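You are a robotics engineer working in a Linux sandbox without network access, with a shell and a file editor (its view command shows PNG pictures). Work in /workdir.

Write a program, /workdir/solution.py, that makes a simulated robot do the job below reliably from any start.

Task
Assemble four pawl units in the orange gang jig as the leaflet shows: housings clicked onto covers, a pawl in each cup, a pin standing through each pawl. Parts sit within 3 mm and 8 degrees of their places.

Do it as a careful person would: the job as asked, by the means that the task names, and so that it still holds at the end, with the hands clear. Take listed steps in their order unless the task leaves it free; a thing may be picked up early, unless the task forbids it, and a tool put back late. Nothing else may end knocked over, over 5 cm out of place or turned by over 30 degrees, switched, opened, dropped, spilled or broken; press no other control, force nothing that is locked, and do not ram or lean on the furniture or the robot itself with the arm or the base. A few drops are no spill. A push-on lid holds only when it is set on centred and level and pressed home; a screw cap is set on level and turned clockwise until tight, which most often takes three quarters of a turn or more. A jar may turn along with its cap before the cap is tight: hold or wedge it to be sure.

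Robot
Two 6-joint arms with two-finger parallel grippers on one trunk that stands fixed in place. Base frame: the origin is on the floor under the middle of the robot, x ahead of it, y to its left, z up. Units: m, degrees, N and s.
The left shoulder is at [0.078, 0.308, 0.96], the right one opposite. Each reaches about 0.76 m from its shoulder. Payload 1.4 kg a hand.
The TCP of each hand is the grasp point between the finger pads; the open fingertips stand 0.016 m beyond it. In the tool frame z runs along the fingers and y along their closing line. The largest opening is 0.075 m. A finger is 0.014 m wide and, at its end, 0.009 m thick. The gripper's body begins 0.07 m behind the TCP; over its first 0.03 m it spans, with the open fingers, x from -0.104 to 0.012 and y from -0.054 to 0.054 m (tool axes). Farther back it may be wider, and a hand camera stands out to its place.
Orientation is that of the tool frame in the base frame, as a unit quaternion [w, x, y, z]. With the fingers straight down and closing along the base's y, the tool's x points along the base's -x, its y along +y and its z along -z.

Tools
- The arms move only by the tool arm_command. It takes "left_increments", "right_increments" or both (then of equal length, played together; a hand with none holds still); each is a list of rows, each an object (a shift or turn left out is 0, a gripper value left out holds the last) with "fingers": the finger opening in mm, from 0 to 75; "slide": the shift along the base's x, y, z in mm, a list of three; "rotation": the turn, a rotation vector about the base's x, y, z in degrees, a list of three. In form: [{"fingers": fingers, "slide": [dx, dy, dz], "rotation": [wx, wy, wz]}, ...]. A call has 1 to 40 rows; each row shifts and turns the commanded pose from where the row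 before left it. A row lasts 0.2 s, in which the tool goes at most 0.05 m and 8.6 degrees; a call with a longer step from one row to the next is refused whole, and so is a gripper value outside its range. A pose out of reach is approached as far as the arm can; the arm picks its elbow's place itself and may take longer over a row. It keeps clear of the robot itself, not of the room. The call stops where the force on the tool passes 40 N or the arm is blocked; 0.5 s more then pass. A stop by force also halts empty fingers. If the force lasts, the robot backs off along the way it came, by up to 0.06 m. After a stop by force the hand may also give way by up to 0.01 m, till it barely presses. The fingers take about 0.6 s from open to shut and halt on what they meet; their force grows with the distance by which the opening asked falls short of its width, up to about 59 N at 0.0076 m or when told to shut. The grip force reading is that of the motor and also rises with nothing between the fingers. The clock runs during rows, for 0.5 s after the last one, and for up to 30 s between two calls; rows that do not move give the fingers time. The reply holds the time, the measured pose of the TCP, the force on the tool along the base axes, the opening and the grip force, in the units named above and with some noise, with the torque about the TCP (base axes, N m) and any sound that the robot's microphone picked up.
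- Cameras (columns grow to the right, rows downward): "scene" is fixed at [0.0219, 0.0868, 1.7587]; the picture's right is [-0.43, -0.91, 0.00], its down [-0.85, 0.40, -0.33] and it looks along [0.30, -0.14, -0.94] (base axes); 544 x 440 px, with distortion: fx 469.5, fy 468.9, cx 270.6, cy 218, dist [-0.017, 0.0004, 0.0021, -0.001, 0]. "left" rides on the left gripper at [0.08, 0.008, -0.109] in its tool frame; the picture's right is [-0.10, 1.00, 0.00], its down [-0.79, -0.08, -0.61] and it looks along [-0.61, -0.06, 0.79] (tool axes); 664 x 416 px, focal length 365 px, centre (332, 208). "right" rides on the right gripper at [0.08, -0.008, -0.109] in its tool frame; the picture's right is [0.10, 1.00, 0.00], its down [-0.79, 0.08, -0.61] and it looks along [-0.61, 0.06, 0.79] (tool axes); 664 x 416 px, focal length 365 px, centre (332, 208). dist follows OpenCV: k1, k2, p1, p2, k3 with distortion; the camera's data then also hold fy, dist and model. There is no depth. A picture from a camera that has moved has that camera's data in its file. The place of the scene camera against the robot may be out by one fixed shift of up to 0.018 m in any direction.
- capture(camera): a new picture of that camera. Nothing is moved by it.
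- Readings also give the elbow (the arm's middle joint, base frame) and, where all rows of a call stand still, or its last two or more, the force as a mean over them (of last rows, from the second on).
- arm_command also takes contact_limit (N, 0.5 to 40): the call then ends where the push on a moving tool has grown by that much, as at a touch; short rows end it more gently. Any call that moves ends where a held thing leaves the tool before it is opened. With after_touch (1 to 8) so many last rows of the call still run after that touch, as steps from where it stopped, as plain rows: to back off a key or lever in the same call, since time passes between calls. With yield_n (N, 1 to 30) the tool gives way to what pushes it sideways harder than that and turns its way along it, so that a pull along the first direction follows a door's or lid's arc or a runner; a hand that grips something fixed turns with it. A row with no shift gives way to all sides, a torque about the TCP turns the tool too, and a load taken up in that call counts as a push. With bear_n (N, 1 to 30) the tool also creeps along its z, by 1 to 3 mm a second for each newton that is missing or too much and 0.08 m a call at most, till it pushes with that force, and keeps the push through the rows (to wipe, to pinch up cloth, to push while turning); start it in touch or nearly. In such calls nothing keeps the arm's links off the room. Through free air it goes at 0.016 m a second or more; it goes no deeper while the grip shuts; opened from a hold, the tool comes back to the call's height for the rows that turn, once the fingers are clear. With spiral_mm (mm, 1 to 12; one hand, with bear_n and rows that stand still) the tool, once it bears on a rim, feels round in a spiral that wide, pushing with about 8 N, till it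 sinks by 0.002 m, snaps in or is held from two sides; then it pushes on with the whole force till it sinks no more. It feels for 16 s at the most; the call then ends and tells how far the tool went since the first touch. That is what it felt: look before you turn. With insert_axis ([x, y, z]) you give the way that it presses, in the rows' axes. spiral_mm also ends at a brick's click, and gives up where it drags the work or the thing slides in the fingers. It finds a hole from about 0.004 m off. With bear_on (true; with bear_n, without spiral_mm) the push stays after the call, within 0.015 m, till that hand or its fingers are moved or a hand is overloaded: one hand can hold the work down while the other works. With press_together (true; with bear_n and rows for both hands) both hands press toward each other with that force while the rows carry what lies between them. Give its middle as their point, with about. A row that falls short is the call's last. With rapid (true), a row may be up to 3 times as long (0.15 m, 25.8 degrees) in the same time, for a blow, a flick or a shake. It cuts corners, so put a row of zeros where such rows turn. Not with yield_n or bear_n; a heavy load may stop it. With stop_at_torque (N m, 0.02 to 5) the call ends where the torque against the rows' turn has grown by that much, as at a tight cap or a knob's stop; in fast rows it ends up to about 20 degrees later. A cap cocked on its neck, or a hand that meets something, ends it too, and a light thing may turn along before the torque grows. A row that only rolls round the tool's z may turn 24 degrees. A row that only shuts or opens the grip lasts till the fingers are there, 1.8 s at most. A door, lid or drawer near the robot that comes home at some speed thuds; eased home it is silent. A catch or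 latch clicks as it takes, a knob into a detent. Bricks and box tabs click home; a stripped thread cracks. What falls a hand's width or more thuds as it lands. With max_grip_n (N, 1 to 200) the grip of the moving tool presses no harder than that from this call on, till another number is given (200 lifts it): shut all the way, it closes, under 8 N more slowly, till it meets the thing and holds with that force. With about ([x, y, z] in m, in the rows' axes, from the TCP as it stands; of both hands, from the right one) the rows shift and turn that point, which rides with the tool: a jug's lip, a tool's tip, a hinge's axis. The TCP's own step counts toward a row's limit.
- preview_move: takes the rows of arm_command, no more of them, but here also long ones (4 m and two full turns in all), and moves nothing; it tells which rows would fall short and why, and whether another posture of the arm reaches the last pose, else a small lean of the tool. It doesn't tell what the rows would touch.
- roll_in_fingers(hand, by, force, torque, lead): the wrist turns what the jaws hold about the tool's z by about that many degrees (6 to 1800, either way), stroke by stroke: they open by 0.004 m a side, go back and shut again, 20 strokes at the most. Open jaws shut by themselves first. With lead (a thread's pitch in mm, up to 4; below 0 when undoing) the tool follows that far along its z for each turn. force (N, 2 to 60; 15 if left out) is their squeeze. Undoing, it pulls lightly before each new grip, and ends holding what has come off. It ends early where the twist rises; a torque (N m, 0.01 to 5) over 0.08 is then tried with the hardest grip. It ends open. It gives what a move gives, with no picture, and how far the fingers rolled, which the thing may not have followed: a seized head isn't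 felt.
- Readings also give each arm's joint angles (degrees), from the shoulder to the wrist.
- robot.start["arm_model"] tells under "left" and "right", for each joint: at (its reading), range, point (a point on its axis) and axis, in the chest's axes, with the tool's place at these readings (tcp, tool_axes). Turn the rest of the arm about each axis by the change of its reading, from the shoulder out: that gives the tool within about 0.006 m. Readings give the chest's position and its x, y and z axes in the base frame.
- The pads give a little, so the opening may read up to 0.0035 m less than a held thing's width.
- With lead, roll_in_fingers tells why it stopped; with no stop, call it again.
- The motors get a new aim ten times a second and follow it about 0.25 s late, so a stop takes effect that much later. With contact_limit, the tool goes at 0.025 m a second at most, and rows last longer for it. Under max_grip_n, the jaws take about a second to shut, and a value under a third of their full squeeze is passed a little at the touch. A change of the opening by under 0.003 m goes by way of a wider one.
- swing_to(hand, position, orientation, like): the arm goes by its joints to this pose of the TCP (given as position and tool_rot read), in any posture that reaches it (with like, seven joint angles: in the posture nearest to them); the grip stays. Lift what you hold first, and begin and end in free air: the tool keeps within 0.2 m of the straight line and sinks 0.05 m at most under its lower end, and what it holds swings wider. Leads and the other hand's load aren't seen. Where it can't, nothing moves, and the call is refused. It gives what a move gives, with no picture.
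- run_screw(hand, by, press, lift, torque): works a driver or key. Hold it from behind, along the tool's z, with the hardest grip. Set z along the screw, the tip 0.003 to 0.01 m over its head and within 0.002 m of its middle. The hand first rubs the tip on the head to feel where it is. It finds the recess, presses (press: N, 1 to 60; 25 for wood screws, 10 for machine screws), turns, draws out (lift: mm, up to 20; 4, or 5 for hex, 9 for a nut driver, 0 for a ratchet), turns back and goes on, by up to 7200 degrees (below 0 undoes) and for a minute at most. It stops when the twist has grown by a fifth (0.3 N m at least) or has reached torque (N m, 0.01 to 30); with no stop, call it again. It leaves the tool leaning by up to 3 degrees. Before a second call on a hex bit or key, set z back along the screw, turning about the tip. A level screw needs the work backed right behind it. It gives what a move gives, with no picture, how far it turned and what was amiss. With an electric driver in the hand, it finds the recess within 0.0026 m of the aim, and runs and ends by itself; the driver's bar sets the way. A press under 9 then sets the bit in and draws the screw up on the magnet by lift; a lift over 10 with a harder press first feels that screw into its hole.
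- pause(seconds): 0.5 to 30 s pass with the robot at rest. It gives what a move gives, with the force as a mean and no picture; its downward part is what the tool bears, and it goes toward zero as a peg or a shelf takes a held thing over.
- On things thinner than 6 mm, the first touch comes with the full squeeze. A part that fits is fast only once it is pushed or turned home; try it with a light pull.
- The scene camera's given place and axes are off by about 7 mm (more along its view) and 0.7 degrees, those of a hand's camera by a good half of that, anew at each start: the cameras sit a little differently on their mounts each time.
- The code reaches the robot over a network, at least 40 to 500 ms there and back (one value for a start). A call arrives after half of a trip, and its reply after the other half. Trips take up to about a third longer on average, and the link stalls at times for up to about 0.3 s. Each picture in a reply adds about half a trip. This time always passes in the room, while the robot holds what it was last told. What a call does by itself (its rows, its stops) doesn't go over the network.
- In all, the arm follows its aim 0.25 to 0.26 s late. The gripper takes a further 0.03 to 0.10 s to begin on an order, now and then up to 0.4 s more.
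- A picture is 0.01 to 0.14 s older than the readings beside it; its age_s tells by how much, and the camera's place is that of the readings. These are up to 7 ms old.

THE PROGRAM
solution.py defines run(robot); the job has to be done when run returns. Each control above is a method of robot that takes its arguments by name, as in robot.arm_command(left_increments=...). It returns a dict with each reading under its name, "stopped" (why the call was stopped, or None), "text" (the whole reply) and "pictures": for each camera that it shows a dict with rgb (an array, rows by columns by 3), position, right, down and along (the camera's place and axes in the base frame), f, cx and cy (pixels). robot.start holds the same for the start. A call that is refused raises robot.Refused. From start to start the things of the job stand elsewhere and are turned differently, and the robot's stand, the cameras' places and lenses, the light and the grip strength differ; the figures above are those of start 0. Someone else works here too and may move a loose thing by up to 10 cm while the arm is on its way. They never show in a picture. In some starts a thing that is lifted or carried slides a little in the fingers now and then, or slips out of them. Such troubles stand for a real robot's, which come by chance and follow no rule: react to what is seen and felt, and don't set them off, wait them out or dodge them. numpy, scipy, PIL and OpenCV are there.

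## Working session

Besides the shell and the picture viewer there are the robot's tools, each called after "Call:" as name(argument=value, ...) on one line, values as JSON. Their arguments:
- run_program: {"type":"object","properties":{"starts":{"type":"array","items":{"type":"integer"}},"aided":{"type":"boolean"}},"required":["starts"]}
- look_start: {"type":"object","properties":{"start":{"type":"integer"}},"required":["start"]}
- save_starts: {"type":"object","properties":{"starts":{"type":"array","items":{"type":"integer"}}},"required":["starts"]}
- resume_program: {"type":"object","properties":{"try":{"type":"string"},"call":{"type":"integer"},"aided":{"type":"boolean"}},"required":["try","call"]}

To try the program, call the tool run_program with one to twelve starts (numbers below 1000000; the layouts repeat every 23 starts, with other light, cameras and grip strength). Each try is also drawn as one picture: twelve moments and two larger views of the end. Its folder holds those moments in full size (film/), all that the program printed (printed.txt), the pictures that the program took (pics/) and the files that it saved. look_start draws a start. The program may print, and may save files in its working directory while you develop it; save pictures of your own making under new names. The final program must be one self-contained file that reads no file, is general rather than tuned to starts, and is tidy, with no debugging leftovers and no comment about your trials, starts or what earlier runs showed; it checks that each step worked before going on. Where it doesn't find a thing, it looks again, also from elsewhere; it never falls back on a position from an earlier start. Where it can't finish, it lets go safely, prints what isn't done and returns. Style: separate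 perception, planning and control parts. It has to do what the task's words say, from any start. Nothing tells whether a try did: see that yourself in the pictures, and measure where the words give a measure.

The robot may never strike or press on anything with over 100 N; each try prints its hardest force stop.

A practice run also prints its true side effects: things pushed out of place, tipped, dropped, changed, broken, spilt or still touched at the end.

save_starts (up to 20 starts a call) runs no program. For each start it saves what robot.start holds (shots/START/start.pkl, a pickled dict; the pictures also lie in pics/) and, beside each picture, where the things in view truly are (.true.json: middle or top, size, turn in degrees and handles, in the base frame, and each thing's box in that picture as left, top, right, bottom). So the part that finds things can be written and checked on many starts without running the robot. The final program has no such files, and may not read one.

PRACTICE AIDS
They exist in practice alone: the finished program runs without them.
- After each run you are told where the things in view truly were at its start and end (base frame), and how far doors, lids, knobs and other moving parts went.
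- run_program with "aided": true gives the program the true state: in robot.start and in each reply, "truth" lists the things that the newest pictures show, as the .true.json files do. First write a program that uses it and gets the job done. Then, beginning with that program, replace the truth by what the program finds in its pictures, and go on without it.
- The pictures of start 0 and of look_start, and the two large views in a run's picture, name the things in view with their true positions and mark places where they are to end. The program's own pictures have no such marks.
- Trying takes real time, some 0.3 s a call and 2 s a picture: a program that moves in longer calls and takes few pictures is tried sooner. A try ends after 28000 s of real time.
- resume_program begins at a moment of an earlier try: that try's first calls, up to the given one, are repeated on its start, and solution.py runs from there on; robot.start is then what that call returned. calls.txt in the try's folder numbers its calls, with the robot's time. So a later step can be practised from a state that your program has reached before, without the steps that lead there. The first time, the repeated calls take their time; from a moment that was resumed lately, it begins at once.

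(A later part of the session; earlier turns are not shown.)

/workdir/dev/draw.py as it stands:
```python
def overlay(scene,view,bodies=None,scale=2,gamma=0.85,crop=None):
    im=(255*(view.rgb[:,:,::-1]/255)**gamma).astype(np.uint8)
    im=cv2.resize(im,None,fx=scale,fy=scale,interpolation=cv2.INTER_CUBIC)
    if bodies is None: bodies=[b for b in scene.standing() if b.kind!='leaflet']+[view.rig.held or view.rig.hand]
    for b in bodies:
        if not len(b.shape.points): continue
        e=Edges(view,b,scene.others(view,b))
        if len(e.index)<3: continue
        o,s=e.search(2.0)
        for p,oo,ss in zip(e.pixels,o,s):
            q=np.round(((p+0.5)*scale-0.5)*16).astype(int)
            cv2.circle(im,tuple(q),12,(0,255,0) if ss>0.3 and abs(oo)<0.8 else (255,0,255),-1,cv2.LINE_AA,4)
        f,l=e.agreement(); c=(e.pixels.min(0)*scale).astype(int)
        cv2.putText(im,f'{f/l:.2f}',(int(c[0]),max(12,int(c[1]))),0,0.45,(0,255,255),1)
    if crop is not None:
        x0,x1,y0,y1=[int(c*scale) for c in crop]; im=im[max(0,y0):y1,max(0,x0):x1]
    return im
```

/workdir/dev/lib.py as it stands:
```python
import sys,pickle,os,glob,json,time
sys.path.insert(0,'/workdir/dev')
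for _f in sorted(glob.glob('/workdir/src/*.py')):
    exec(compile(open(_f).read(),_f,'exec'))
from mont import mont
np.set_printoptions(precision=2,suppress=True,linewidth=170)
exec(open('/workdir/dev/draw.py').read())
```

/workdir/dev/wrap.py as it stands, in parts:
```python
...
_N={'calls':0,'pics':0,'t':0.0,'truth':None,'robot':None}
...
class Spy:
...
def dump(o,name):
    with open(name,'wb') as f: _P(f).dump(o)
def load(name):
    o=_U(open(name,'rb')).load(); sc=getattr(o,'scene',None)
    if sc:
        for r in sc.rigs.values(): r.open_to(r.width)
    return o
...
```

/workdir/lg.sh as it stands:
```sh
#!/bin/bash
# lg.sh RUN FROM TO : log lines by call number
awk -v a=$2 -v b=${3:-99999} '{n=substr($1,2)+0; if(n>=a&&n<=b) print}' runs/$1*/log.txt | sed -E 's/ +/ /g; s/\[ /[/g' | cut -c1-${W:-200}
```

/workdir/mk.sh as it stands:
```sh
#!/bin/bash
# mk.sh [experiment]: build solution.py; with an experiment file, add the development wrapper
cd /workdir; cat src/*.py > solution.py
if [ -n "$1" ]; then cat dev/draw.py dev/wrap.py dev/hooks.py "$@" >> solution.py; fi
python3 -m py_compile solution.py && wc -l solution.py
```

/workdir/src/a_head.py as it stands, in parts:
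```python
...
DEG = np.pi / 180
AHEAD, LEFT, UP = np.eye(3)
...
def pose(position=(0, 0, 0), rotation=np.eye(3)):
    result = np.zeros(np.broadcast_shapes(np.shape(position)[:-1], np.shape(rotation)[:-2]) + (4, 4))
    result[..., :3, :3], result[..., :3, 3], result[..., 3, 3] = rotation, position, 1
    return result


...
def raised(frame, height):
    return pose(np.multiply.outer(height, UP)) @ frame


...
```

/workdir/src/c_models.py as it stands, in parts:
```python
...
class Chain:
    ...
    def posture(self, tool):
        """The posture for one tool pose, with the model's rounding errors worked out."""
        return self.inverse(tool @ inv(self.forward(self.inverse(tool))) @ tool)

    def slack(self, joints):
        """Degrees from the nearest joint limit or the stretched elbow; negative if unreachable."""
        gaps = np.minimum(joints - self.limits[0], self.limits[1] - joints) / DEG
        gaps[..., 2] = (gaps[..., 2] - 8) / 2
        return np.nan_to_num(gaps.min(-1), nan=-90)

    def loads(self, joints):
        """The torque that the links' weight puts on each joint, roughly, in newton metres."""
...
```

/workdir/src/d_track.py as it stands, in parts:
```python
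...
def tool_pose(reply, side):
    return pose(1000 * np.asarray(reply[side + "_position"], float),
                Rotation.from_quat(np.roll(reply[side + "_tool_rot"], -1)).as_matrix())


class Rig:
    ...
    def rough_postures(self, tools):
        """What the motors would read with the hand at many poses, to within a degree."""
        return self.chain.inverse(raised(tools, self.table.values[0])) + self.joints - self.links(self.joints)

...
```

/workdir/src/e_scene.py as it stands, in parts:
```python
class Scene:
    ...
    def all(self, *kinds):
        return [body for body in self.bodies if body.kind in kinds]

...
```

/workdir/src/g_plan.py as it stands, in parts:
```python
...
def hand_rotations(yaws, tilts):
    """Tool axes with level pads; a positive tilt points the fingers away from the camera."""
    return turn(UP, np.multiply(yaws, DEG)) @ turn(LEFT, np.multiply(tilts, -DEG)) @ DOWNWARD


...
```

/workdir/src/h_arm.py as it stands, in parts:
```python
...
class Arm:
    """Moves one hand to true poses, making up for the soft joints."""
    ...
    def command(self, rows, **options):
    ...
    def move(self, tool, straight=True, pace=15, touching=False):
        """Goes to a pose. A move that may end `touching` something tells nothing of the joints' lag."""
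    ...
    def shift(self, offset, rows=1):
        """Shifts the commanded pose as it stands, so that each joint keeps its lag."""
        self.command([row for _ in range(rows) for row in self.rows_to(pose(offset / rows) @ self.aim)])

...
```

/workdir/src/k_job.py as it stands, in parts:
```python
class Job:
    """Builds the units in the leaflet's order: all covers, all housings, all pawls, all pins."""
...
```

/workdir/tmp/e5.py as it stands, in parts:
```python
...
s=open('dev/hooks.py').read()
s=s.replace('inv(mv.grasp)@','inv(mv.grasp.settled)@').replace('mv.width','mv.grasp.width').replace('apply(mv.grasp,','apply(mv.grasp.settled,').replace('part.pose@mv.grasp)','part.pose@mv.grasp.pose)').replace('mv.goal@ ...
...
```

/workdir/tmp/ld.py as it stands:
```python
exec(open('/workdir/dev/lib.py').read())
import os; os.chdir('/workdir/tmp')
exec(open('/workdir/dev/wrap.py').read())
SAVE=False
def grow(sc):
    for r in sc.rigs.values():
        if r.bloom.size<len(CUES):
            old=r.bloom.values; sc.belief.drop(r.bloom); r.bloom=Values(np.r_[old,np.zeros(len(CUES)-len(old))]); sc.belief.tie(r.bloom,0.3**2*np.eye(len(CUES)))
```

```bash
cd /workdir && W=170 ./lg.sh 028_start64 780 | grep -v "look\|move \|creep\|fingers\|adopt" | uniq | head -90 | grep -v " z0 "
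```

```text
[794 1641s] TROUBLE a pose is out of reach
[795 1642s] TROUBLE a pose is out of reach
[796 1644s] TROUBLE a pose is out of reach
[796 1644s] GRIP pin [535.9 -69.2 7.7] yaw 2.3 tilt 1.3 right True w 5 tip [1.2 0. 19.7] roll 0 goal [299.9 91.4 41.6] yaw 121.5 tilt 0.3 lean 15 16
[834 1701s] GRIPPED w 3.4 [-2.3 0. -0.7 0.8 -1.5 -1.2]
[836 1705s] PICKED pin w 3.4 inhand [-1.9 0.3 -1.1 1.7 -2.1 -1.6]
[860 1736s] DOWN [2.2 0.8 -5.5] yaw 0.5 tilt 0.7 inhand [10.4 1. 36. ] w 3.5
[870 1749s] DOWN [1.6 1.4 0.7] yaw 0.6 tilt 0.6 inhand [12.6 0.9 37.2] w 3.5
[882 1782s] TROUBLE the pin is not seen where it was left
[886 1801s] SEARCHED pin [299. 91. 42.] []
[886 1801s] GRIP pin [536.1 -112.6 6.5] yaw 1.2 tilt 1.0 right True w 5 tip [0. 0. 19.5] roll 0 goal [299.5 90.7 41.8] yaw 1.5 tilt 0.4 lean 1 0
[913 1844s] GRIPPED w 3.1 [0.4 -0.2 -0.3 -1.3 1.7 0.4]
[915 1848s] PICKED pin w 3.1 inhand [0.4 -0.2 -0.4 -1.3 1.7 0.3]
[958 1908s] DOWN [0. -0.1 0. ] yaw 0.9 tilt 7.7 inhand [1.7 -0.9 36.4] w 3.8
[981 1936s] DOWN [0.1 -0.6 1.2] yaw 1.7 tilt 5.0 inhand [0.6 -0.7 36.4] w 3.8
[989 1958s] EXAMINED pin 2 [0.4 -0.3 -0.4] yaw -1.3 tilt 1.9 [0.88 59.29] [0 0 0 0]
[989 1958s] GRIP pawl [300.3 90.7 46.6] yaw 8.0 tilt 0.3 left True w 8 tip [0. 0. 6.8] roll 0 goal [300.3 90.7 47.6] yaw 1.7 tilt 0.3 lean 0 0
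[1024 2026s] TEXT None | left joints allow a turn about the tool's z of: [210.0, -30.0] / heard: thud / stops so far: 1, the hardest at 40 N
[1047 2058s] GRIPPED w 6.5 [0.3 -0.1 -0.5 0. 0.7 0.1]
[1055 2074s] EXAMINED pawl 2 [0.3 -0.4 -0.5] yaw -1.7 tilt 0.9 [0.87 171.62] [0 0 0 0]
[1055 2074s] GRIP pin [537.1 -156.6 6.4] yaw 1.2 tilt 0.5 right False w 5 tip [0.3 -0.5 19.5] roll 0 goal [534.2 -24.6 7.1] yaw 30.0 tilt 0.0 lean 8 8
[1071 2107s] GRIPPED w 3.6 [-1. 0. 0.4 0.6 -0.6 -0.1]
[1073 2111s] PICKED pin w 3.6 inhand [-0.9 0. 0.3 0.6 -0.5 -0.1]
[1097 2141s] DOWN [0.3 -0.5 0.2] yaw -0.0 tilt 0.5 inhand [-1.9 0.3 36.7] w 3.6
[1100 2146s] GRIP pin [534.6 -25. 7.3] yaw 30.0 tilt 0.6 right False w 5 tip [0.3 -0.5 19.5] roll 0 goal [534.2 -24.6 7.1] yaw 30.0 tilt 0.0 lean 8 8
[1115 2165s] GRIPPED w 3.4 [-1. -0.3 0.5 -1.7 3.6 -0.1]
[1117 2168s] PICKED pin w 3.4 inhand [-1. -0.3 0.5 -1.7 3.5 -0.2]
[1131 2185s] DOWN [0.4 0. 0.7] yaw -0.2 tilt 1.8 inhand [-3.6 -1.3 36.6] w 3.6
[1134 2190s] GRIP pin [534.9 -24.3 7.8] yaw 29.8 tilt 0.8 right False w 5 tip [0.3 -0.5 19.5] roll 0 goal [534.3 -24.6 7.1] yaw 30.0 tilt 0.0 lean 9 8
[1145 2205s] GRIPPED w 3.2 [0.1 -0. -0.4 0.3 -0.4 0.7]
[1147 2208s] PICKED pin w 3.2 inhand [0.1 -0. -0.4 0.3 -0.4 0.7]
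[1164 2228s] DOWN [0.7 -0.7 0.4] yaw 0.0 tilt 0.7 inhand [-2.9 0.4 37.1] w 3.2
[1167 2233s] GRIP pin [535.4 -24.8 7.4] yaw 29.8 tilt 0.8 right False w 5 tip [0.3 0.5 19.5] roll 0 goal [534.3 -24.5 7.1] yaw -90.0 tilt 0.0 lean 9 8
[1178 2258s] GRIPPED w 3.8 [0.3 0.1 0.1 1.4 -1.8 0.3]
[1180 2261s] PICKED pin w 3.8 inhand [0.1 0.2 0. 2.3 -0.5 0.2]
[1208 2308s] DOWN [71.4 21.5 0.1] yaw 106.7 tilt 8.4 inhand [-3.4 1.6 37.1] w 3.8
[1209 2311s] TEXT None | right hand out of reach, approached as far as the arm can: row 3 (row 3: the arm can't take that pose from this posture; short by 0.005 m and 6.0
[1211 2313s] TEXT None | right hand out of reach, approached as far as the arm can: row 1 (row 1: the arm can't take that pose from this posture; short by 0.008 m and 7.0
[1212 2314s] TEXT None | right hand out of reach, approached as far as the arm can: row 1 (row 1: the arm can't take that pose from this posture; short by 0.027 m and 0.0
[1213 2315s] TEXT None | right hand out of reach, approached as far as the arm can: row 1 (row 1: the arm can't take that pose from this posture; short by 0.005 m and 5.0
```

```bash
cd /workdir && W=170 ./lg.sh 028_start70 200 | grep -v "look\|move \|creep\|fingers\|adopt\|PICKED\|TEXT" | uniq | head -120 | grep -v " z0 "
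```

```text
[201 418s] EXAMINED housing 2 [-0.1 -0.2 0.2] yaw 0.1 tilt 0.2 [0.91 1170.07] [0 0 0 0]
[201 418s] GRIP housing [364.1 350.4 0.1] yaw 6.4 tilt 0.1 left True w 22 tip [0. 0. 21.5] roll 0 goal [378.8 120.5 37. ] yaw 0.4 tilt 0.1 lean 0 0
[212 438s] GRIPPED w 21.5 [2.4 0. 0.3 0.2 0.4 -0.2]
[220 454s] DOWN [0.3 0.2 0.9] yaw 0.1 tilt 0.3 inhand [-2.7 0.1 38.4] w 21.5
[223 461s] PRESSED 1
[226 465s] EXAMINED housing 3 [0.2 -0.1 -0. ] yaw 0.1 tilt 0.1 [0.91 1113.03] [0 0 0 0]
[226 465s] GRIP housing [451.5 456.2 0. ] yaw 18.8 tilt 0.1 left True w 22 tip [0. 0. 21.5] roll 0 goal [483.3 21.5 36.7] yaw 0.4 tilt 0.1 lean 0 0
[238 485s] GRIPPED w 21.4 [0.4 0. 1. 0.2 0.2 -0.2]
[249 507s] DOWN [0.2 -0.5 1.1] yaw -0.1 tilt 0.2 inhand [-0.7 0.1 37.9] w 21.4
[252 514s] PRESSED 1
[255 519s] EXAMINED housing 0 [-0.6 -0.2 -0. ] yaw -0.1 tilt 0.1 [0.95 1038. ] [0 0 0 0]
[265 548s] SEARCHED pawl [581. 254. 10.] ['[585.4 269.6 15.6] yaw -9.7 tilt 0.1', '[585. 313.5 15.7] yaw -50.1 tilt 0.3', '[592.4 353.4 11.9] yaw -87.3 tilt 43.0', '[598.
[265 548s] GRIP pawl [585.4 269.6 15.6] yaw -9.7 tilt 0.1 left True w 8 tip [0. 0. 5.7] roll 0 goal [457.7 137.7 47.1] yaw 0.4 tilt 0.0 lean 0 0
[310 637s] LOSE pawl [588.43 268.91 21.51]
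[310 637s] TROUBLE a pawl is not where it was
[322 669s] SEARCHED pawl [588. 269. 22.] ['[600. 262.3 7.7] yaw 39.8 tilt 0.4']
[322 669s] GRIP pawl [600. 262.3 7.7] yaw 39.8 tilt 0.4 left True w 8 tip [-0. -0.1 5.7] roll 0 goal [457.9 137.7 47.9] yaw 0.4 tilt 0.0 lean 8 8
[335 719s] GRIPPED w 6.7 [0.8 -0.7 1. -3.7 -0.2 23.1]
[359 755s] DOWN [0. -0.1 0.4] yaw 0.1 tilt 0.3 inhand [-1.3 -0.1 21.3] w 6.7
[366 769s] EXAMINED pawl 3 [-0.2 0. -0.2] yaw -4.3 tilt 0.7 [0.96 219.22] [0 0 0 0]
[366 769s] GRIP pawl [585.1 313.5 15.9] yaw -49.8 tilt 0.4 left True w 8 tip [-0. -0.1 6.7] roll 0 goal [354.4 37. 48.8] yaw 0.4 tilt 0.1 lean 16 16
[379 812s] GRIPPED w 6.4 [-1.5 -0.1 -0.6 -0.5 0.4 -1.8]
[433 879s] DOWN [1.2 -0.6 -0.1] yaw 0.2 tilt 1.3 inhand [3. -0.1 24.5] w 6.4
[440 892s] EXAMINED pawl 2 [0.9 -1.5 -0.7] yaw 1.4 tilt 0.8 [0.79 196.14] [0 0 0 0]
[440 892s] GRIP pawl [598.6 219.6 14. ] yaw 27.0 tilt 111.3 left False w 3 tip [-0.1 7.5 1.6] roll 34 goal [355.9 242.9 4.6] yaw -90.0 tilt 52.0 lean 28 46
[464 936s] LOSE pawl [602.87 218.19 11.59]
[464 936s] TROUBLE a pawl is not where it was
[473 957s] SEARCHED pawl [603. 218. 12.] ['[619.6 251.9 5.6] yaw 5.3 tilt 110.3']
[473 957s] GRIP pawl [619.6 251.9 5.6] yaw 5.3 tilt 110.3 left False w 3 tip [-2.5 6. 1.6] roll 34 goal [356.1 243. 5. ] yaw -90.0 tilt 59.0 lean 41 52
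[490 993s] LOSE pawl [622.89 248.88 3.44]
[490 993s] TROUBLE a pawl is not where it was
[499 1014s] SEARCHED pawl [623. 249. 3.] ['[654. 257.1 -0.2] yaw -106.0 tilt 0.1']
[499 1014s] GRIP pawl [592.9 353.6 11.9] yaw -86.6 tilt 43.2 left False w 8 tip [1. 3.6 8.8] roll 0 goal [349.9 358.1 2.4] yaw 0.0 tilt 24.0 lean 17 33
[520 1056s] GRIPPED w 6.6 [-0.4 -3.3 -0.2 -14.1 1.2 -10.2]
[533 1079s] DOWN [-2.1 -1.3 0.1] yaw -0.1 tilt 1.3 inhand [9.2 0.1 19.6] w 6.5
[535 1083s] LOSE pawl [350.75 358.52 7.29]
[542 1102s] SEARCHED pawl [351. 359. 7.] ['[348.1 352.3 0.1] yaw 6.4 tilt 0.6']
[542 1102s] GRIP pawl [348.1 352.3 0.1] yaw 6.4 tilt 0.6 left True w 8 tip [0. 0. 5.7] roll 0 goal [458.1 137.8 48. ] yaw 0.3 tilt 0.0 lean 1 0
[556 1143s] GRIPPED w 6.8 [0.7 0. 0.4 0. 0.3 0.4]
[580 1174s] DOWN [-0.5 0.7 0.2] yaw -0.3 tilt 0.4 inhand [-0.9 0. 22.6] w 6.8
[587 1188s] EXAMINED pawl 1 [-0.6 0.6 -0.1] yaw -0.4 tilt 0.6 [0.93 221.74] [0 0 0 0]
[587 1188s] TROUBLE no pawl can be picked up
[589 1197s] TROUBLE no pawl can be picked up
[589 1197s] GRIP pin [587.5 -126.2 7.3] yaw 0.4 tilt 0.2 right True w 5 tip [0.4 -0.4 19.5] roll 0 goal [353.5 36.5 40.9] yaw -13.9 tilt 0.1 lean 8 8
[714 1386s] TROUBLE a pose is out of reach
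[715 1388s] TROUBLE a pose is out of reach
[723 1408s] GRIP pin [588.6 -124.3 10.1] yaw 2.0 tilt 1.8 right True w 5 tip [0.4 -0.4 19.5] roll 0 goal [354.2 37.4 40.9] yaw -13.8 tilt 0.1 lean 7 8
[748 1447s] GRIPPED w 3.7 [0.6 0. -0.1 -0. 0.2 0.3]
[783 1493s] DOWN [0.5 -0.6 -0.4] yaw 0.1 tilt 5.0 inhand [-1.8 -0.3 37.1] w 3.8
[831 1547s] DOWN [1.9 -1.4 3. ] yaw 0.7 tilt 3.4 inhand [-2.7 0. 36.8] w 3.8
[865 1587s] DOWN [-0.5 -0.2 8.7] yaw 1.9 tilt 4.3 inhand [-2.5 0.4 36.3] w 3.8
[902 1630s] DOWN [0.6 -1.1 3.2] yaw 1.7 tilt 4.6 inhand [-2.3 0.6 36.5] w 3.8
[952 1687s] DOWN [0.7 -0.6 3.7] yaw 1.7 tilt 3.8 inhand [-3.4 0.5 35.9] w 3.8
[979 1718s] DOWN [-0.3 -0. 3.8] yaw 1.6 tilt 3.0 inhand [-3.8 0.4 35.6] w 3.8
[998 1740s] DOWN [0.1 -0.5 3.2] yaw 1.4 tilt 3.3 inhand [-3. 0.5 36.2] w 3.8
[1021 1767s] DOWN [-0. 0.3 2.9] yaw 0.8 tilt 3.7 inhand [-2.2 0.3 36.7] w 3.8
[1056 1806s] DOWN [0.8 -0.8 6.1] yaw 1.0 tilt 3.8 inhand [-3.7 0.5 36.7] w 3.8
[1098 1854s] DOWN [1.3 -0.4 2.4] yaw 1.1 tilt 5.0 inhand [-2.2 0.3 37.2] w 3.8
[1106 1875s] EXAMINED pin 2 [-0. -0.4 0.2] yaw -0.4 tilt 0.8 [0.74 44.27] [0 0 0 0]
[1106 1875s] TROUBLE a pawl cannot be turned in its cup
```

```bash
cd /workdir && W=170 ./lg.sh 028_start70 265 312 | head -30;  W=170 ./lg.sh 028_start70 589 716 | head -60
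```

```text
[265 548s] look left 0.4s shift [3.08 0.78] han0.87/643 jig0.67/471 str0.62/500 hou0.42/27 hou0.52/204
[265 548s] adopt pawl 3 7 ('[601.2 217.5 8.2] yaw 76.6 tilt 9.8', array([0.61, 288.98]))
[265 548s] adopt pawl 3 3 None
[265 548s] adopt pawl 3 7 ('[585.4 269.5 15.6] yaw -9.5 tilt 0.5', array([0.92, 330.92]))
[265 548s] adopt pawl 3 3 ('[585.4 269.4 15.6] yaw -9.7 tilt 0.3', array([0.93, 332.56]))
[265 548s] adopt pawl 3 7 ('[584.9 313.4 15.9] yaw -49.3 tilt 1.4', array([0.96, 187.5 ]))
[265 548s] adopt pawl 3 3 ('[585. 313.5 15.8] yaw -50.0 tilt 0.8', array([0.97, 186. ]))
[265 548s] adopt pawl 3 7 ('[592.4 353.3 12.1] yaw -86.8 tilt 43.8', array([0.9, 171. ]))
[265 548s] adopt pawl 3 3 ('[592.5 353.3 12. ] yaw -87.3 tilt 43.0', array([0.92, 169.5 ]))
[265 548s] adopt pawl 3 7 ('[601.4 217.7 7.8] yaw 77.2 tilt 12.7', array([0.59, 278.66]))
[265 548s] adopt pawl 3 3 None
[265 548s] adopt pawl 3 7 ('[584.8 313.4 16. ] yaw -49.1 tilt 1.6', array([0.96, 183. ]))
[265 548s] adopt pawl 3 3 ('[584.9 313.5 15.9] yaw -50.0 tilt 0.7', array([0.97, 183. ]))
[265 548s] adopt pawl 3 7 ('[598.2 219.7 13.7] yaw 27.5 tilt 111.0', array([0.86, 296.59]))
[265 548s] adopt pawl 3 3 ('[598.2 219.7 13.8] yaw 27.4 tilt 111.3', array([0.87, 296.62]))
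[265 548s] SEARCHED pawl [581. 254. 10.] ['[585.4 269.6 15.6] yaw -9.7 tilt 0.1', '[585. 313.5 15.7] yaw -50.1 tilt 0.3', '[592.4 353.4 11.9] yaw -87.3 tilt 43.0', '[598.
[265 548s] GRIP pawl [585.4 269.6 15.6] yaw -9.7 tilt 0.1 left True w 8 tip [0. 0. 5.7] roll 0 goal [457.7 137.7 47.1] yaw 0.4 tilt 0.0 lean 0 0
[266 581s] move l [585.3 269.5 70.5] by 23.2 err [-0.35 -0.31 0.98] rot [-0.54 -0.07 0.44] F [1.1, 0.0, -0.6] w 75.1
[267 584s] fingers 15.6 16.1 jitter [0.3 0.2 0.7]
[268 584s] look left 0.4s shift [0.83 0.14] han0.83/684 jig0.94/33 str0.92/486 paw0.94/110 paw0.86/129 paw0.92/90
[269 588s] move l [585.3 269.6 50.6] by 21.3 err [0.48 0.29 0.58] rot [0.05 0.03 -0.13] F [1.8, -0.6, 0.3] w 16.1
[270 588s] look left 0.4s shift [0.28 0.17] han0.82/664 str0.93/501 paw0.94/120 paw0.92/147 paw0.89/66
[271 591s] move l [585.3 269.6 41.6] by 9.8 err [0.75 -0.28 1.75] rot [0.11 0.05 0. ] F [-1.1, 0.3, 0.2] w 16.1
[272 591s] look left 0.4s shift [0.48 0.08] han0.78/657 str0.94/522 paw0.93/101 paw0.91/146 paw0.90/51
[282 603s] creep True n 10 from [1.2 -0.5 5.1] to [-0.3 0.6 0.5]
[283 603s] look left 0.5s shift [0.43 0.11] han0.73/646 str0.94/530 paw0.88/105 paw0.90/151 paw0.88/50
[284 606s] fingers 0 6.6 jitter [0.4 -0.2 1.9]
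[285 606s] look left 0.3s shift [0.41 0.15] paw0.89/74 str0.93/497 paw0.91/150 paw0.95/96
[286 608s] fingers 15.6 15.6 jitter [-0. -0.5 -0. ]
[287 611s] move l [585.4 269.5 50.8] by 9.7 err [-1.25 -0.11 -1.66] rot [-0.07 0.42 -0.28] F [3.4, -1.4, 0.0] w 15.6
[589 1197s] move l [467. 159.7 137.5] by 40.0 err [-0.65 0.18 -1.44] rot [0.04 0.15 0. ] F [-0.6, 0.6, -0.4] w 75.0
[589 1197s] TROUBLE no pawl can be picked up
[589 1197s] TROUBLE no pawl can be picked up
[589 1197s] TROUBLE no pawl can be picked up
[589 1197s] TROUBLE no pawl can be picked up
[589 1197s] TROUBLE no pawl can be picked up
[589 1197s] TROUBLE no pawl can be picked up
[589 1197s] TROUBLE no pawl can be picked up
[589 1197s] TROUBLE no pawl can be picked up
[589 1197s] TROUBLE no pawl can be picked up
[589 1197s] TROUBLE no pawl can be picked up
[589 1197s] TROUBLE no pawl can be picked up
[589 1197s] TROUBLE no pawl can be picked up
[589 1197s] TROUBLE no pawl can be picked up
[589 1197s] TROUBLE no pawl can be picked up
[589 1197s] TROUBLE no pawl can be picked up
[589 1197s] TROUBLE no pawl can be picked up
[589 1197s] GRIP pin [587.5 -126.2 7.3] yaw 0.4 tilt 0.2 right True w 5 tip [0.4 -0.4 19.5] roll 0 goal [353.5 36.5 40.9] yaw -13.9 tilt 0.1 lean 8 8
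[590 1231s] move l [270. 450. 240.] by 365.4 err [0.97 0.23 0.26] rot [-0.43 -0.08 -0.15] F [0.7, 0.8, -0.2] w 75.0
[591 1238s] move r [548.2 -137.7 90. ] by 396.1 err [-0.54 -0.33 -2.5 ] rot [-0.04 0.06 -0.09] F [-2.4, -1.3, -0.5] w 67.2
[592 1240s] move r [586.1 -125. 76. ] by 42.2 err [-3.91 -1.32 -7.53] rot [-0.49 1.31 -0.01] F [-5.4, -1.8, -0.1] w 67.2
[593 1244s] fingers 12.9 15.1 jitter [3. 1.4 4.3]
[594 1244s] look right 0.3s shift [1.43 0.05] han0.64/763 rac0.80/1289 pin0.37/37 pin0.53/50 pin0.45/50 pin0.24/55
[595 1247s] move r [586.7 -124.8 55.9] by 18.4 err [0.27 -0.71 0.28] rot [0.25 -0.12 -0.13] F [-2.4, -1.9, 0.3] w 12.9
[596 1247s] look right 0.5s shift [0.49 0.11] han0.72/763 rac0.82/1357 pin0.44/73 pin0.49/55 pin0.66/60 pin0.23/57
[597 1250s] move r [586.8 -124.7 46.9] by 9.2 err [1.99 0.44 2.95] rot [0.17 -0.31 -0.05] F [-6.3, -2.1, 1.3] w 12.9
[598 1250s] look right 0.5s shift [0.96 0.06] han0.68/763 rac0.83/1363 pin0.44/78 pin0.47/60 pin0.56/59 pin0.22/37
[600 1253s] creep True n 2 from [1.5 0.5 6.9] to [-0.4 0.4 0.3]
[601 1253s] look right 0.7s shift [1.13 0.09] han0.62/767 rac0.84/1388 pin0.41/81 pin0.49/58 pin0.45/63 pin0.21/36
[602 1256s] creep True n 1 from [-0.3 0.6 1.3] to [-0.1 0.6 0.8]
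[603 1256s] look right 0.6s shift [0.64 0.07] han0.62/767 rac0.84/1385 pin0.43/81 pin0.50/60 pin0.40/63 pin0.24/38
[621 1277s] creep True n 18 from [-0.2 0.7 1.4] to [-0.1 0.2 0.6]
[622 1277s] look right 0.6s shift [1.46 0.06] han0.63/768 rac0.85/1396 pin0.40/79 pin0.44/60 pin0.68/63 pin0.21/38
[626 1282s] creep True n 4 from [0.1 0.3 2. ] to [0.6 0. 0.4]
[627 1282s] look right 0.7s shift [1.99 0.22] han0.63/768 rac0.86/1392 pin0.45/79 pin0.45/61 pin0.56/66 pin0.18/30
[628 1285s] fingers 0 3.2 jitter [0.8 0.3 1.2]
[629 1285s] look right 0.6s shift [5.15 0.13] pin0.24/20 rac0.84/1377 pin0.38/77 pin0.48/58 pin0.21/63
[630 1288s] fingers 12.9 13.5 jitter [1. 0.6 1.1]
[631 1290s] move r [588.8 -122.7 59.8] by 8.0 err [1.99 0.33 1.99] rot [0.33 -0.56 0.1 ] F [-6.3, -3.1, 0.4] w 13.5
[632 1290s] look right 0.4s shift [1.17 0.18] han0.79/769 rac0.84/1322 pin0.44/69 pin0.53/52 pin0.82/57 pin0.36/33
[633 1293s] move r [587.8 -125.2 50.8] by 12.9 err [-0.32 0.6 3.34] rot [-0.13 -0.14 0.01] F [-1.3, -0.8, -0.9] w 13.5
[634 1293s] look right 0.5s shift [1.72 0.24] han0.77/769 rac0.84/1341 pin0.50/71 pin0.48/61 pin0.62/62 pin0.19/41
[651 1313s] creep True n 17 from [0.4 1.1 8. ] to [0.2 -0.4 0.7]
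[652 1313s] look right 0.7s shift [1.72 0.18] han0.73/769 rac0.85/1373 pin0.46/70 pin0.47/60 pin0.77/68 pin0.21/29
[658 1321s] creep True n 6 from [1.2 -0.6 2.1] to [0.2 0.1 0.6]
[659 1321s] look right 0.5s shift [1.12 0.04] han0.72/769 rac0.84/1371 pin0.55/75 pin0.49/61 pin0.68/70 pin0.22/36
[660 1323s] creep True n 1 from [0.3 0.3 1.7] to [0.7 0.4 0.6]
[661 1323s] look right 0.7s shift [0.43 0.23] han0.70/769 rac0.84/1380 pin0.42/76 pin0.50/61 pin0.68/70 pin0.21/39
[662 1326s] fingers 0 0.0 jitter [2.6 1.2 2.1]
[663 1328s] fingers 12.9 13.0 jitter [1. 0.5 0.4]
[664 1329s] move r [587.7 -125.3 59.7] by 10.4 err [0.84 0.61 -0.41] rot [0. -0.38 -0.08] F [-2.6, -1.4, -0.5] w 13.0
[665 1329s] look right 0.5s shift [1.44 0.15] han0.82/769 rac0.85/1348 pin0.50/64 pin0.50/55 pin0.62/63 pin0.22/53
[666 1332s] move r [588. -124.9 50.6] by 9.9 err [0.4 1.83 -0.22] rot [-0.02 0.07 0.04] F [-3.2, -2.1, -0.3] w 13.0
[667 1332s] look right 0.8s shift [1.21 0.06] han0.73/769 rac0.85/1374 pin0.51/72 pin0.48/62 pin0.69/68 pin0.20/42
[695 1364s] creep True n 28 from [0.4 1.5 4. ] to [-0.7 -0.7 -0.2]
[696 1364s] look right 0.4s shift [4.39 0.49] han0.73/769 rac0.86/1387 pin0.43/75 pin0.44/60 pin0.80/71 pin0.24/41
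[710 1381s] creep True n 14 from [1.4 -0.1 3.8] to [0.2 -0.3 -0.3]
[711 1381s] look right 0.6s shift [1.32 0.17] han0.69/769 rac0.86/1387 pin0.44/76 pin0.46/63 pin0.74/68 pin0.21/47
[712 1384s] fingers 0 0.1 jitter [2.7 1. 4.7]
[713 1385s] fingers 12.9 13.2 jitter [1.9 0.9 2.8]
```

```bash
cd /workdir && sed -n '666,714p' runs/028_start70/calls.txt | cut -c1-220; W=170 ./lg.sh 028_start70 283 311 | cut -c1-150
```

```text
666 1332.3 s arm_command
667 1332.7 s capture
668 1334.9 s arm_command
669 1336.0 s arm_command
670 1337.1 s arm_command
671 1338.2 s arm_command
672 1339.2 s arm_command
673 1340.3 s arm_command
674 1341.4 s arm_command
675 1342.5 s arm_command
676 1343.7 s arm_command
677 1344.8 s arm_command
678 1345.8 s arm_command
679 1346.9 s arm_command
680 1348.0 s arm_command
681 1349.1 s arm_command
682 1350.2 s arm_command
683 1351.2 s arm_command
684 1352.3 s arm_command
685 1353.4 s arm_command
686 1354.5 s arm_command
687 1355.5 s arm_command
688 1356.6 s arm_command
689 1357.7 s arm_command
690 1358.8 s arm_command
691 1359.8 s arm_command
692 1360.9 s arm_command
693 1362.0 s arm_command
694 1363.1 s arm_command
695 1364.2 s arm_command
696 1364.6 s capture
697 1366.4 s arm_command
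698 1367.5 s arm_command
699 1368.7 s arm_command
700 1369.8 s arm_command
701 1370.9 s arm_command
702 1371.9 s arm_command
703 1373.0 s arm_command
704 1374.1 s arm_command
705 1375.2 s arm_command
706 1376.3 s arm_command
707 1377.3 s arm_command
708 1378.4 s arm_command
709 1379.5 s arm_command
710 1380.6 s arm_command
711 1381.0 s capture
712 1383.6 s arm_command
713 1385.1 s arm_command
714 1386.4 s arm_command
[283 603s] look left 0.5s shift [0.43 0.11] han0.73/646 str0.94/530 paw0.88/105 paw0.90/151 paw0.88/50
[284 606s] fingers 0 6.6 jitter [0.4 -0.2 1.9]
[285 606s] look left 0.3s shift [0.41 0.15] paw0.89/74 str0.93/497 paw0.91/150 paw0.95/96
[286 608s] fingers 15.6 15.6 jitter [-0. -0.5 -0. ]
[287 611s] move l [585.4 269.5 50.8] by 9.7 err [-1.25 -0.11 -1.66] rot [-0.07 0.42 -0.28] F [3.4, -1.4, 0.0] w 15.6
[288 611s] look left 0.3s shift [0.8 0.5] han0.78/657 str0.91/462 paw0.96/104 paw0.88/149 paw0.79/33
[289 614s] move l [585.2 270.1 41.7] by 7.7 err [2.42 -1.01 1.91] rot [-0.13 -0.76 0.01] F [-6.5, 0.5, 0.7] w 15.6
[290 614s] look left 0.3s shift [0.92 0.1 ] han0.78/668 str0.93/469 paw0.96/93 paw0.88/159
[304 630s] creep True n 14 from [2.6 -1.6 5.8] to [-0.7 0.6 -0.5]
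[305 630s] look left 0.4s shift [0.93 0.14] han0.75/671 str0.94/469 paw0.88/92 paw0.90/154
[306 633s] fingers 0 6.5 jitter [2.1 -0.3 2.7]
[307 633s] look left 0.3s shift [0.81 0.14] paw0.93/69 str0.93/446 paw0.92/152 paw0.74/30
[308 635s] fingers 15.6 15.5 jitter [-0.1 -0.1 0.6]
[309 637s] move l [586.2 269. 51.6] by 9.5 err [1.37 -0.62 3.26] rot [-0.02 -0.22 -0.36] F [-8.1, 1.2, -1.2] w 15.5
[310 637s] look left 0.7s shift [0.67 0.16] han0.82/684 jig0.98/24 str0.91/442 paw0.11/117 paw0.89/145
[310 637s] LOSE pawl [588.43 268.91 21.51]
[310 637s] TROUBLE a pawl is not where it was
[311 640s] fingers 21.5 21.5 jitter [1.8 -0.2 2. ]
```

```bash
cd /workdir && cat >> dev/wrap.py <<'E'
_cmd=Arm.command; _raw=open('raw.pkl','wb')
def _command(s,rows,**o):
    aim=s.aim; r=_cmd(s,rows,**o)
    pickle.dump(dict(n=_N['calls'],t=r['time'],side=s.side,aim=aim,rows=len(rows),fing=[x['fingers'] for x in rows if 'fingers' in x],read=tool_pose(r,s.side),F=r[s.side+'_wrist_force'],T=r[s.side+'_wrist_torque'],qa=r[s.side+'_joint angles'],q=s.rig.joints,qc=s.rig.chain.posture(aim),held=s.rig.held and s.rig.held.kind,terms=s.lag.terms.copy(),tag=_N.get('tag')),_raw); _raw.flush()
    return r
Arm.command=_command
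E
cat > dev/x8.py <<'E'
def run(robot):
    J=Job(Spy(robot)); L=J.lookout
    try:
        for side,P in (('right',(600,-125,110)),('right',(360,30,130))):
            arm=L.arms[side]; rig=arm.rig
            T=pose(P,hand_rotations(-14,8))
            _N['tag']='go'; arm.move(raised(T,40),False,42); arm.move(T,pace=7)
            _N['tag']='zero'
            for k in range(10): arm.command([{}])
            _N['tag']='long'
            for k in range(3): arm.command([{}]*15)
            for name,d,n in (('up',UP,22),('down',-UP,26),('out',AHEAD,14),('in',-AHEAD,18),('left',LEFT,12),('right',-LEFT,16)):
                _N['tag']=name
                for k in range(n): arm.shift(0.8*d)
                _N['tag']='zero'
                for k in range(4): arm.command([{}])
    except Exception: traceback.print_exc()
E
./mk.sh dev/x8.py
```

```text
2658 solution.py
```

Call:
run_program(starts=[70,48])

```text
start 70: the program ran to its end; ended at 0 s after 0 calls; force stops 0; side effects: none; picture: runs/030_start70/film.png
truly, at the start (base frame, m): small cover middle [0.503, -0.093, 0.75], turned 12.0 degrees; hub pawl middle [0.606, 0.349, 0.755], turned -94.0 degrees; pivot pin middle [0.595, -0.084, 0.76], turned -90.0 degrees; small cover middle [0.372, -0.157, 0.75], turned 15.0 degrees; hub pawl middle [0.596, 0.31, 0.761], turned -50.0 degrees; pivot pin middle [0.595, -0.128, 0.76], turned -90.0 degrees; small cover middle [0.495, -0.205, 0.75], turned -21.0 degrees; hub pawl middle [0.597, 0.268, 0.761], turned -10.0 degrees; pivot pin middle [0.595, -0.172, 0.76], turned -90.0 degrees; small cover middle [0.662, -0.306, 0.75], turned 23.0 degrees; hub pawl middle [0.612, 0.216, 0.752], turned 57.0 degrees; small housing middle [0.391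, 0.248, 0.757], turned -99.0 degrees; small housing middle [0.377, 0.35, 0.757], turned 6.0 degrees; small housing middle [0.516, 0.301, 0.757], turned -3.0 degrees; small housing middle [0.466, 0.455, 0.757], turned 18.0 degrees
truly, at the end (base frame, m): small cover middle [0.503, -0.093, 0.75], turned 12.0 degrees; hub pawl middle [0.606, 0.349, 0.755], turned -94.0 degrees; pivot pin middle [0.595, -0.084, 0.76], turned -90.0 degrees; small cover middle [0.372, -0.157, 0.75], turned 15.0 degrees; hub pawl middle [0.596, 0.31, 0.761], turned -50.0 degrees; pivot pin middle [0.595, -0.128, 0.76], turned -90.0 degrees; small cover middle [0.495, -0.205, 0.75], turned -21.0 degrees; hub pawl middle [0.597, 0.268, 0.761], turned -10.0 degrees; pivot pin middle [0.595, -0.172, 0.76], turned -90.0 degrees; small cover middle [0.662, -0.306, 0.75], turned 23.0 degrees; hub pawl middle [0.612, 0.216, 0.752], turned 57.0 degrees; small housing middle [0.391, 0.248, 0.757], turned -99.0 degrees; small housing middle [0.377, 0.35, 0.757], turned 6.0 degrees; small housing middle [0.516, 0.301, 0.757], turned -3.0 degrees; small housing middle [0.466, 0.455, 0.757], turned 18.0 degrees
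Traceback (most recent call last):
  File "solution.py", line 2648, in run
    _N['tag']='go'; arm.move(raised(T,40),False,42); arm.move(T,pace=7)
                    ~~~~~~~~^^^^^^^^^^^^^^^^^^^^^^^
  File "solution.py", line 2571, in _move
    p0=s.rig.tool()[:3,3]; r=_mv(s,tool,*a,**k); T=s.rig.tool()
                             ~~~^^^^^^^^^^^^^^^
  File "solution.py", line 1914, in move
    raise Trouble("a pose is out of reach")
<run_path>.Trouble: a pose is out of reach

start 48: the program ran to its end; ended at 0 s after 0 calls; force stops 0; side effects: none; picture: runs/030_start48/film.png
truly, at the start (base frame, m): small cover middle [0.25, -0.191, 0.75], turned 7.0 degrees; hub pawl middle [0.495, 0.254, 0.761], turned -90.0 degrees; small cover middle [0.283, -0.315, 0.75], turned 78.0 degrees; hub pawl middle [0.496, 0.21, 0.761], turned -50.0 degrees; pivot pin middle [0.495, -0.228, 0.76], turned -90.0 degrees; small cover middle [0.483, -0.083, 0.75], turned 86.0 degrees; hub pawl middle [0.497, 0.168, 0.761], turned -10.0 degrees; pivot pin middle [0.495, -0.272, 0.76], turned -90.0 degrees; small cover middle [0.401, -0.3, 0.75], turned 98.0 degrees; hub pawl middle [0.486, 0.132, 0.753], turned 10.0 degrees; small housing middle [0.348, 0.326, 0.757], turned -17.0 degrees; small housing middle [0.26, 0.165, 0.757], turned 79.0 degrees; small housing middle [0.495, 0.015, 0.757], turned -4.0 degrees; small housing middle [0.478, 0.357, 0.757], turned 59.0 degrees
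truly, at the end (base frame, m): small cover middle [0.25, -0.191, 0.75], turned 7.0 degrees; hub pawl middle [0.495, 0.254, 0.761], turned -90.0 degrees; small cover middle [0.283, -0.315, 0.75], turned 78.0 degrees; hub pawl middle [0.496, 0.21, 0.761], turned -50.0 degrees; pivot pin middle [0.495, -0.228, 0.76], turned -90.0 degrees; small cover middle [0.483, -0.083, 0.75], turned 86.0 degrees; hub pawl middle [0.497, 0.168, 0.761], turned -10.0 degrees; pivot pin middle [0.495, -0.272, 0.76], turned -90.0 degrees; small cover middle [0.401, -0.3, 0.75], turned 98.0 degrees; hub pawl middle [0.486, 0.132, 0.753], turned 10.0 degrees; small housing middle [0.348, 0.326, 0.757], turned -17.0 degrees; small housing middle [0.26, 0.165, 0.757], turned 79.0 degrees; small housing middle [0.495, 0.015, 0.757], turned -4.0 degrees; small housing middle [0.478, 0.357, 0.757], turned 59.0 degrees
Traceback (most recent call last):
  File "solution.py", line 2648, in run
    _N['tag']='go'; arm.move(raised(T,40),False,42); arm.move(T,pace=7)
                    ~~~~~~~~^^^^^^^^^^^^^^^^^^^^^^^
  File "solution.py", line 2571, in _move
    p0=s.rig.tool()[:3,3]; r=_mv(s,tool,*a,**k); T=s.rig.tool()
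                             ~~~^^^^^^^^^^^^^^^
  File "solution.py", line 1914, in move
    raise Trouble("a pose is out of reach")
<run_path>.Trouble: a pose is out of reach
```

```bash
cd /workdir && sed -i 's/(600,-125,110)/(586,-125,70)/; s/(360,30,130)/(360,30,110)/; s/arm.move(raised(T,40),False,42); arm.move(T,pace=7)/arm.move(pose((450,-150,160),hand_rotations(0,16)),False,42); arm.move(raised(T,10),False,42); arm.move(T,pace=7)/' dev/x8.py && python3 - <<'E'
s=open('/workdir/dev/x8.py').read()
s=s.replace("(('up',UP,22),('down',-UP,26),('out',AHEAD,14),('in',-AHEAD,18),","(('up',UP,16),('down',-UP,26),('in',-AHEAD,18),('out',AHEAD,18),")
open('/workdir/dev/x8.py','w').write(s)
E
./mk.sh dev/x8.py
```

```text
2658 solution.py
```

Call:
run_program(starts=[70])

```text
start 70: the program ran to its end; ended at 3 s after 1 calls; force stops 0; side effects: none; picture: runs/031_start70/film.png
truly, at the start (base frame, m): small cover middle [0.503, -0.093, 0.75], turned 12.0 degrees; hub pawl middle [0.606, 0.349, 0.755], turned -94.0 degrees; pivot pin middle [0.595, -0.084, 0.76], turned -90.0 degrees; small cover middle [0.372, -0.157, 0.75], turned 15.0 degrees; hub pawl middle [0.596, 0.31, 0.761], turned -50.0 degrees; pivot pin middle [0.595, -0.128, 0.76], turned -90.0 degrees; small cover middle [0.495, -0.205, 0.75], turned -21.0 degrees; hub pawl middle [0.597, 0.268, 0.761], turned -10.0 degrees; pivot pin middle [0.595, -0.172, 0.76], turned -90.0 degrees; small cover middle [0.662, -0.306, 0.75], turned 23.0 degrees; hub pawl middle [0.612, 0.216, 0.752], turned 57.0 degrees; small housing middle [0.391, 0.248, 0.757], turned -99.0 degrees; small housing middle [0.377, 0.35, 0.757], turned 6.0 degrees; small housing middle [0.516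, 0.301, 0.757], turned -3.0 degrees; small housing middle [0.466, 0.455, 0.757], turned 18.0 degrees
truly, at the end (base frame, m): small cover middle [0.503, -0.093, 0.75], turned 12.0 degrees; hub pawl middle [0.606, 0.349, 0.755], turned -94.0 degrees; pivot pin middle [0.595, -0.084, 0.76], turned -90.0 degrees; small cover middle [0.372, -0.157, 0.75], turned 15.0 degrees; hub pawl middle [0.596, 0.31, 0.761], turned -50.0 degrees; pivot pin middle [0.595, -0.128, 0.76], turned -90.0 degrees; small cover middle [0.495, -0.205, 0.75], turned -21.0 degrees; hub pawl middle [0.597, 0.268, 0.761], turned -10.0 degrees; pivot pin middle [0.595, -0.172, 0.76], turned -90.0 degrees; small cover middle [0.662, -0.306, 0.75], turned 23.0 degrees; hub pawl middle [0.612, 0.216, 0.752], turned 57.0 degrees; pivot pin middle [0.595, -0.216, 0.76], turned -90.0 degrees; small housing middle [0.391, 0.248, 0.757], turned -99.0 degrees; small housing middle [0.377, 0.35, 0.757], turned 6.0 degrees; small housing middle [0.516, 0.301, 0.757], turned -3.0 degrees; small housing middle [0.466, 0.455, 0.757], turned 18.0 degrees
Traceback (most recent call last):
  File "solution.py", line 2648, in run
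    _N['tag']='go'; arm.move(pose((450,-150,160),hand_rotations(0,16)),False,42); arm.move(raised(T,10),False,42); arm.move(T,pace=7)
                                                                                  ~~~~~~~~^^^^^^^^^^^^^^^^^^^^^^^
  File "solution.py", line 2571, in _move
    p0=s.rig.tool()[:3,3]; r=_mv(s,tool,*a,**k); T=s.rig.tool()
                             ~~~^^^^^^^^^^^^^^^
  File "solution.py", line 1914, in move
    raise Trouble("a pose is out of reach")
<run_path>.Trouble: a pose is out of reach
```

```bash
cd /workdir && cat > tmp/t4.py <<'E'
exec(open('/workdir/tmp/ld.py').read())
J=load('/workdir/runs/028_start70/state.pkl'); rig=J.scene.rigs['right']
print(rig.chain.points.round(),rig.chain.axes.round(2),rig.chain.home/DEG, rig.errors.values/DEG, J.lookout.arms['right'].lag.terms/DEG, J.lookout.arms['left'].lag.terms/DEG,sep='\n')
for P in ((586,-125,45),(586,-125,76),(354,37,80),(460,137,80)):
  for tilt in (-8,0,8,16,24,32):
    T=pose(P,hand_rotations(-14,tilt)); q=rig.rough_postures(T); print(P,tilt,(q/DEG).round(1),rig.chain.slack(q).round(1),rig.chain.loads(q).round(1) if np.isfinite(q).all() else '')
E
python3 tmp/t4.py
```

```text
[[  60. -300.  919.]
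 [  77. -290.  960.]
 [ 145. -246. 1211.]
 [ 358. -111. 1216.]
 [ 392.  -90. 1143.]
 [ 359. -111. 1107.]]
[[ 0.    0.    1.  ]
 [-0.54  0.84  0.  ]
 [-0.54  0.84  0.  ]
 [-0.54  0.84  0.  ]
 [-0.84 -0.54 -0.  ]
 [ 0.01 -0.   -1.  ]]
[32.42 17.86 84.71 77.15 90.2  32.24]
[[ 0.87 -0.06  0.76  0.94  0.77 -5.07]
 [ 0.    0.05 -0.17  0.75 -0.47  0.01]
 [55.99 13.54  7.72  9.4  38.61 15.51]
 [-0.    0.    0.    0.   -0.    0.  ]]
[[-0.11  0.    0.14]
 [-0.08  0.02  0.39]
 [-0.89  0.17  0.32]
 [-0.04 -0.01  0.23]
 [-0.17 -0.01  0.19]
 [-0.36  0.    0.26]]
[[ 0.04  0.    0.12]
 [ 0.16 -0.02  0.45]
 [ 0.1  -0.02  0.17]
 [ 0.14 -0.08  0.18]
 [ 0.21  0.    0.17]
 [ 0.08  0.    0.16]]
(586, -125, 45) -8 [14.1  nan  nan  nan 85.3 33.9] -90.0 
(586, -125, 45) 0 [15.1  nan  nan  nan 89.1 35.2] -90.0 
(586, -125, 45) 8 [16.3  nan  nan  nan 93.3 36.1] -90.0 
(586, -125, 45) 16 [17.6  nan  nan  nan 97.7 36.6] -90.0 
(586, -125, 45) 24 [ 19.   64.5  50.7  43.4 102.3  36.7] 20.4 [ 0.  13.1  5.8  0.8 -0.1 -0. ]
(586, -125, 45) 32 [ 20.5  57.2  67.   27.7 107.   36.2] 28.5 [ 0.  12.6  5.7  1.  -0.2 -0. ]
(586, -125, 76) -8 [14.1  nan  nan  nan 85.3 33.9] -90.0 
(586, -125, 76) 0 [15.1  nan  nan  nan 89.1 35.2] -90.0 
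(586, -125, 76) 8 [16.3  nan  nan  nan 93.3 36.1] -90.0 
(586, -125, 76) 16 [17.6  nan  nan  nan 97.7 36.6] -90.0 
(586, -125, 76) 24 [ 19.   62.7  47.1  48.9 102.3  36.7] 18.5 [ 0.  13.1  5.8  0.8 -0.1 -0. ]
(586, -125, 76) 32 [ 20.5  54.6  64.7  32.7 107.   36.2] 27.3 [ 0.  12.5  5.9  1.  -0.2 -0. ]
(354, 37, 80) -8 [40.8 56.6 59.5 67.4 82.5 60.6] 20.6 [ 0.  11.8  5.   0.1  0.1 -0. ]
(354, 37, 80) 0 [43.1 51.  68.  59.9 89.1 63.2] 28.1 [ 0.  11.4  5.1  0.2  0.  -0. ]
(354, 37, 80) 8 [45.6 46.5 75.2 53.2 96.1 65.4] 32.6 [ 0.  11.1  5.1  0.3 -0.  -0. ]
(354, 37, 80) 16 [ 48.3  42.9  81.5  47.2 103.4  67.4] 35.7 [ 0.  10.7  5.2  0.4 -0.1 -0. ]
(354, 37, 80) 24 [ 51.1  40.1  86.9  41.6 111.   69.2] 38.5 [ 0.  10.4  5.2  0.5 -0.2 -0. ]
(354, 37, 80) 32 [ 54.   38.3  91.7  36.3 118.8  70.7] 37.7 [ 0.  10.2  5.1  0.6 -0.3 -0. ]
(460, 137, 80) -8 [41.2  nan  nan  nan 82.5 61. ] -90.0 
(460, 137, 80) 0 [42.9  nan  nan  nan 89.1 63. ] -90.0 
(460, 137, 80) 8 [44.8  nan  nan  nan 96.  64.6] -90.0 
(460, 137, 80) 16 [ 46.8   nan   nan   nan 103.2  65.9] -90.0 
(460, 137, 80) 24 [ 48.9   nan   nan   nan 110.6  66.9] -90.0 
(460, 137, 80) 32 [ 51.    nan   nan   nan 118.1  67.4] -90.0 
```

```bash
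cd /workdir && python3 - <<'E'
s=open('/workdir/dev/x8.py').read()
s=s.replace("for side,P in (('right',(586,-125,70)),('right',(360,30,110))):","for side,P,tl in (('right',(580,-125,75),22),('right',(360,30,110),8)):").replace("hand_rotations(-14,8)","hand_rotations(-14,tl)")
open('/workdir/dev/x8.py','w').write(s)
E
./mk.sh dev/x8.py
```

```text
2658 solution.py
```

Call:
run_program(starts=[70])

```text
start 70: the program ran to its end; ended at 339 s after 292 calls; force stops 0; side effects: none; picture: runs/032_start70/film.png
truly, at the start (base frame, m): small cover middle [0.503, -0.093, 0.75], turned 12.0 degrees; hub pawl middle [0.606, 0.349, 0.755], turned -94.0 degrees; pivot pin middle [0.595, -0.084, 0.76], turned -90.0 degrees; small cover middle [0.372, -0.157, 0.75], turned 15.0 degrees; hub pawl middle [0.596, 0.31, 0.761], turned -50.0 degrees; pivot pin middle [0.595, -0.128, 0.76], turned -90.0 degrees; small cover middle [0.495, -0.205, 0.75], turned -21.0 degrees; hub pawl middle [0.597, 0.268, 0.761], turned -10.0 degrees; pivot pin middle [0.595, -0.172, 0.76], turned -90.0 degrees; small cover middle [0.662, -0.306, 0.75], turned 23.0 degrees; hub pawl middle [0.612, 0.216, 0.752], turned 57.0 degrees; small housing middle [0.391, 0.248, 0.757], turned -99.0 degrees; small housing middle [0.377, 0.35, 0.757], turned 6.0 degrees; small housing middle [0.516, 0.301, 0.757], turned -3.0 degrees; small housing middle [0.466, 0.455, 0.757], turned 18.0 degrees
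truly, at the end (base frame, m): small cover middle [0.503, -0.093, 0.75], turned 12.0 degrees; hub pawl middle [0.606, 0.349, 0.755], turned -94.0 degrees; pivot pin middle [0.595, -0.084, 0.76], turned -90.0 degrees; small cover middle [0.372, -0.157, 0.75], turned 15.0 degrees; hub pawl middle [0.596, 0.31, 0.761], turned -50.0 degrees; small cover middle [0.495, -0.205, 0.75], turned -21.0 degrees; hub pawl middle [0.597, 0.268, 0.761], turned -10.0 degrees; small cover middle [0.662, -0.306, 0.75], turned 23.0 degrees; hub pawl middle [0.612, 0.216, 0.752], turned 57.0 degrees; small housing middle [0.391, 0.248, 0.757], turned -99.0 degrees; small housing middle [0.377, 0.35, 0.757], turned 6.0 degrees; small housing middle [0.516, 0.301, 0.757], turned -3.0 degrees; small housing middle [0.466, 0.455, 0.757], turned 18.0 degrees; leaflet middle [0.739, 0.03, 0.873], turned -90.0 degrees
```

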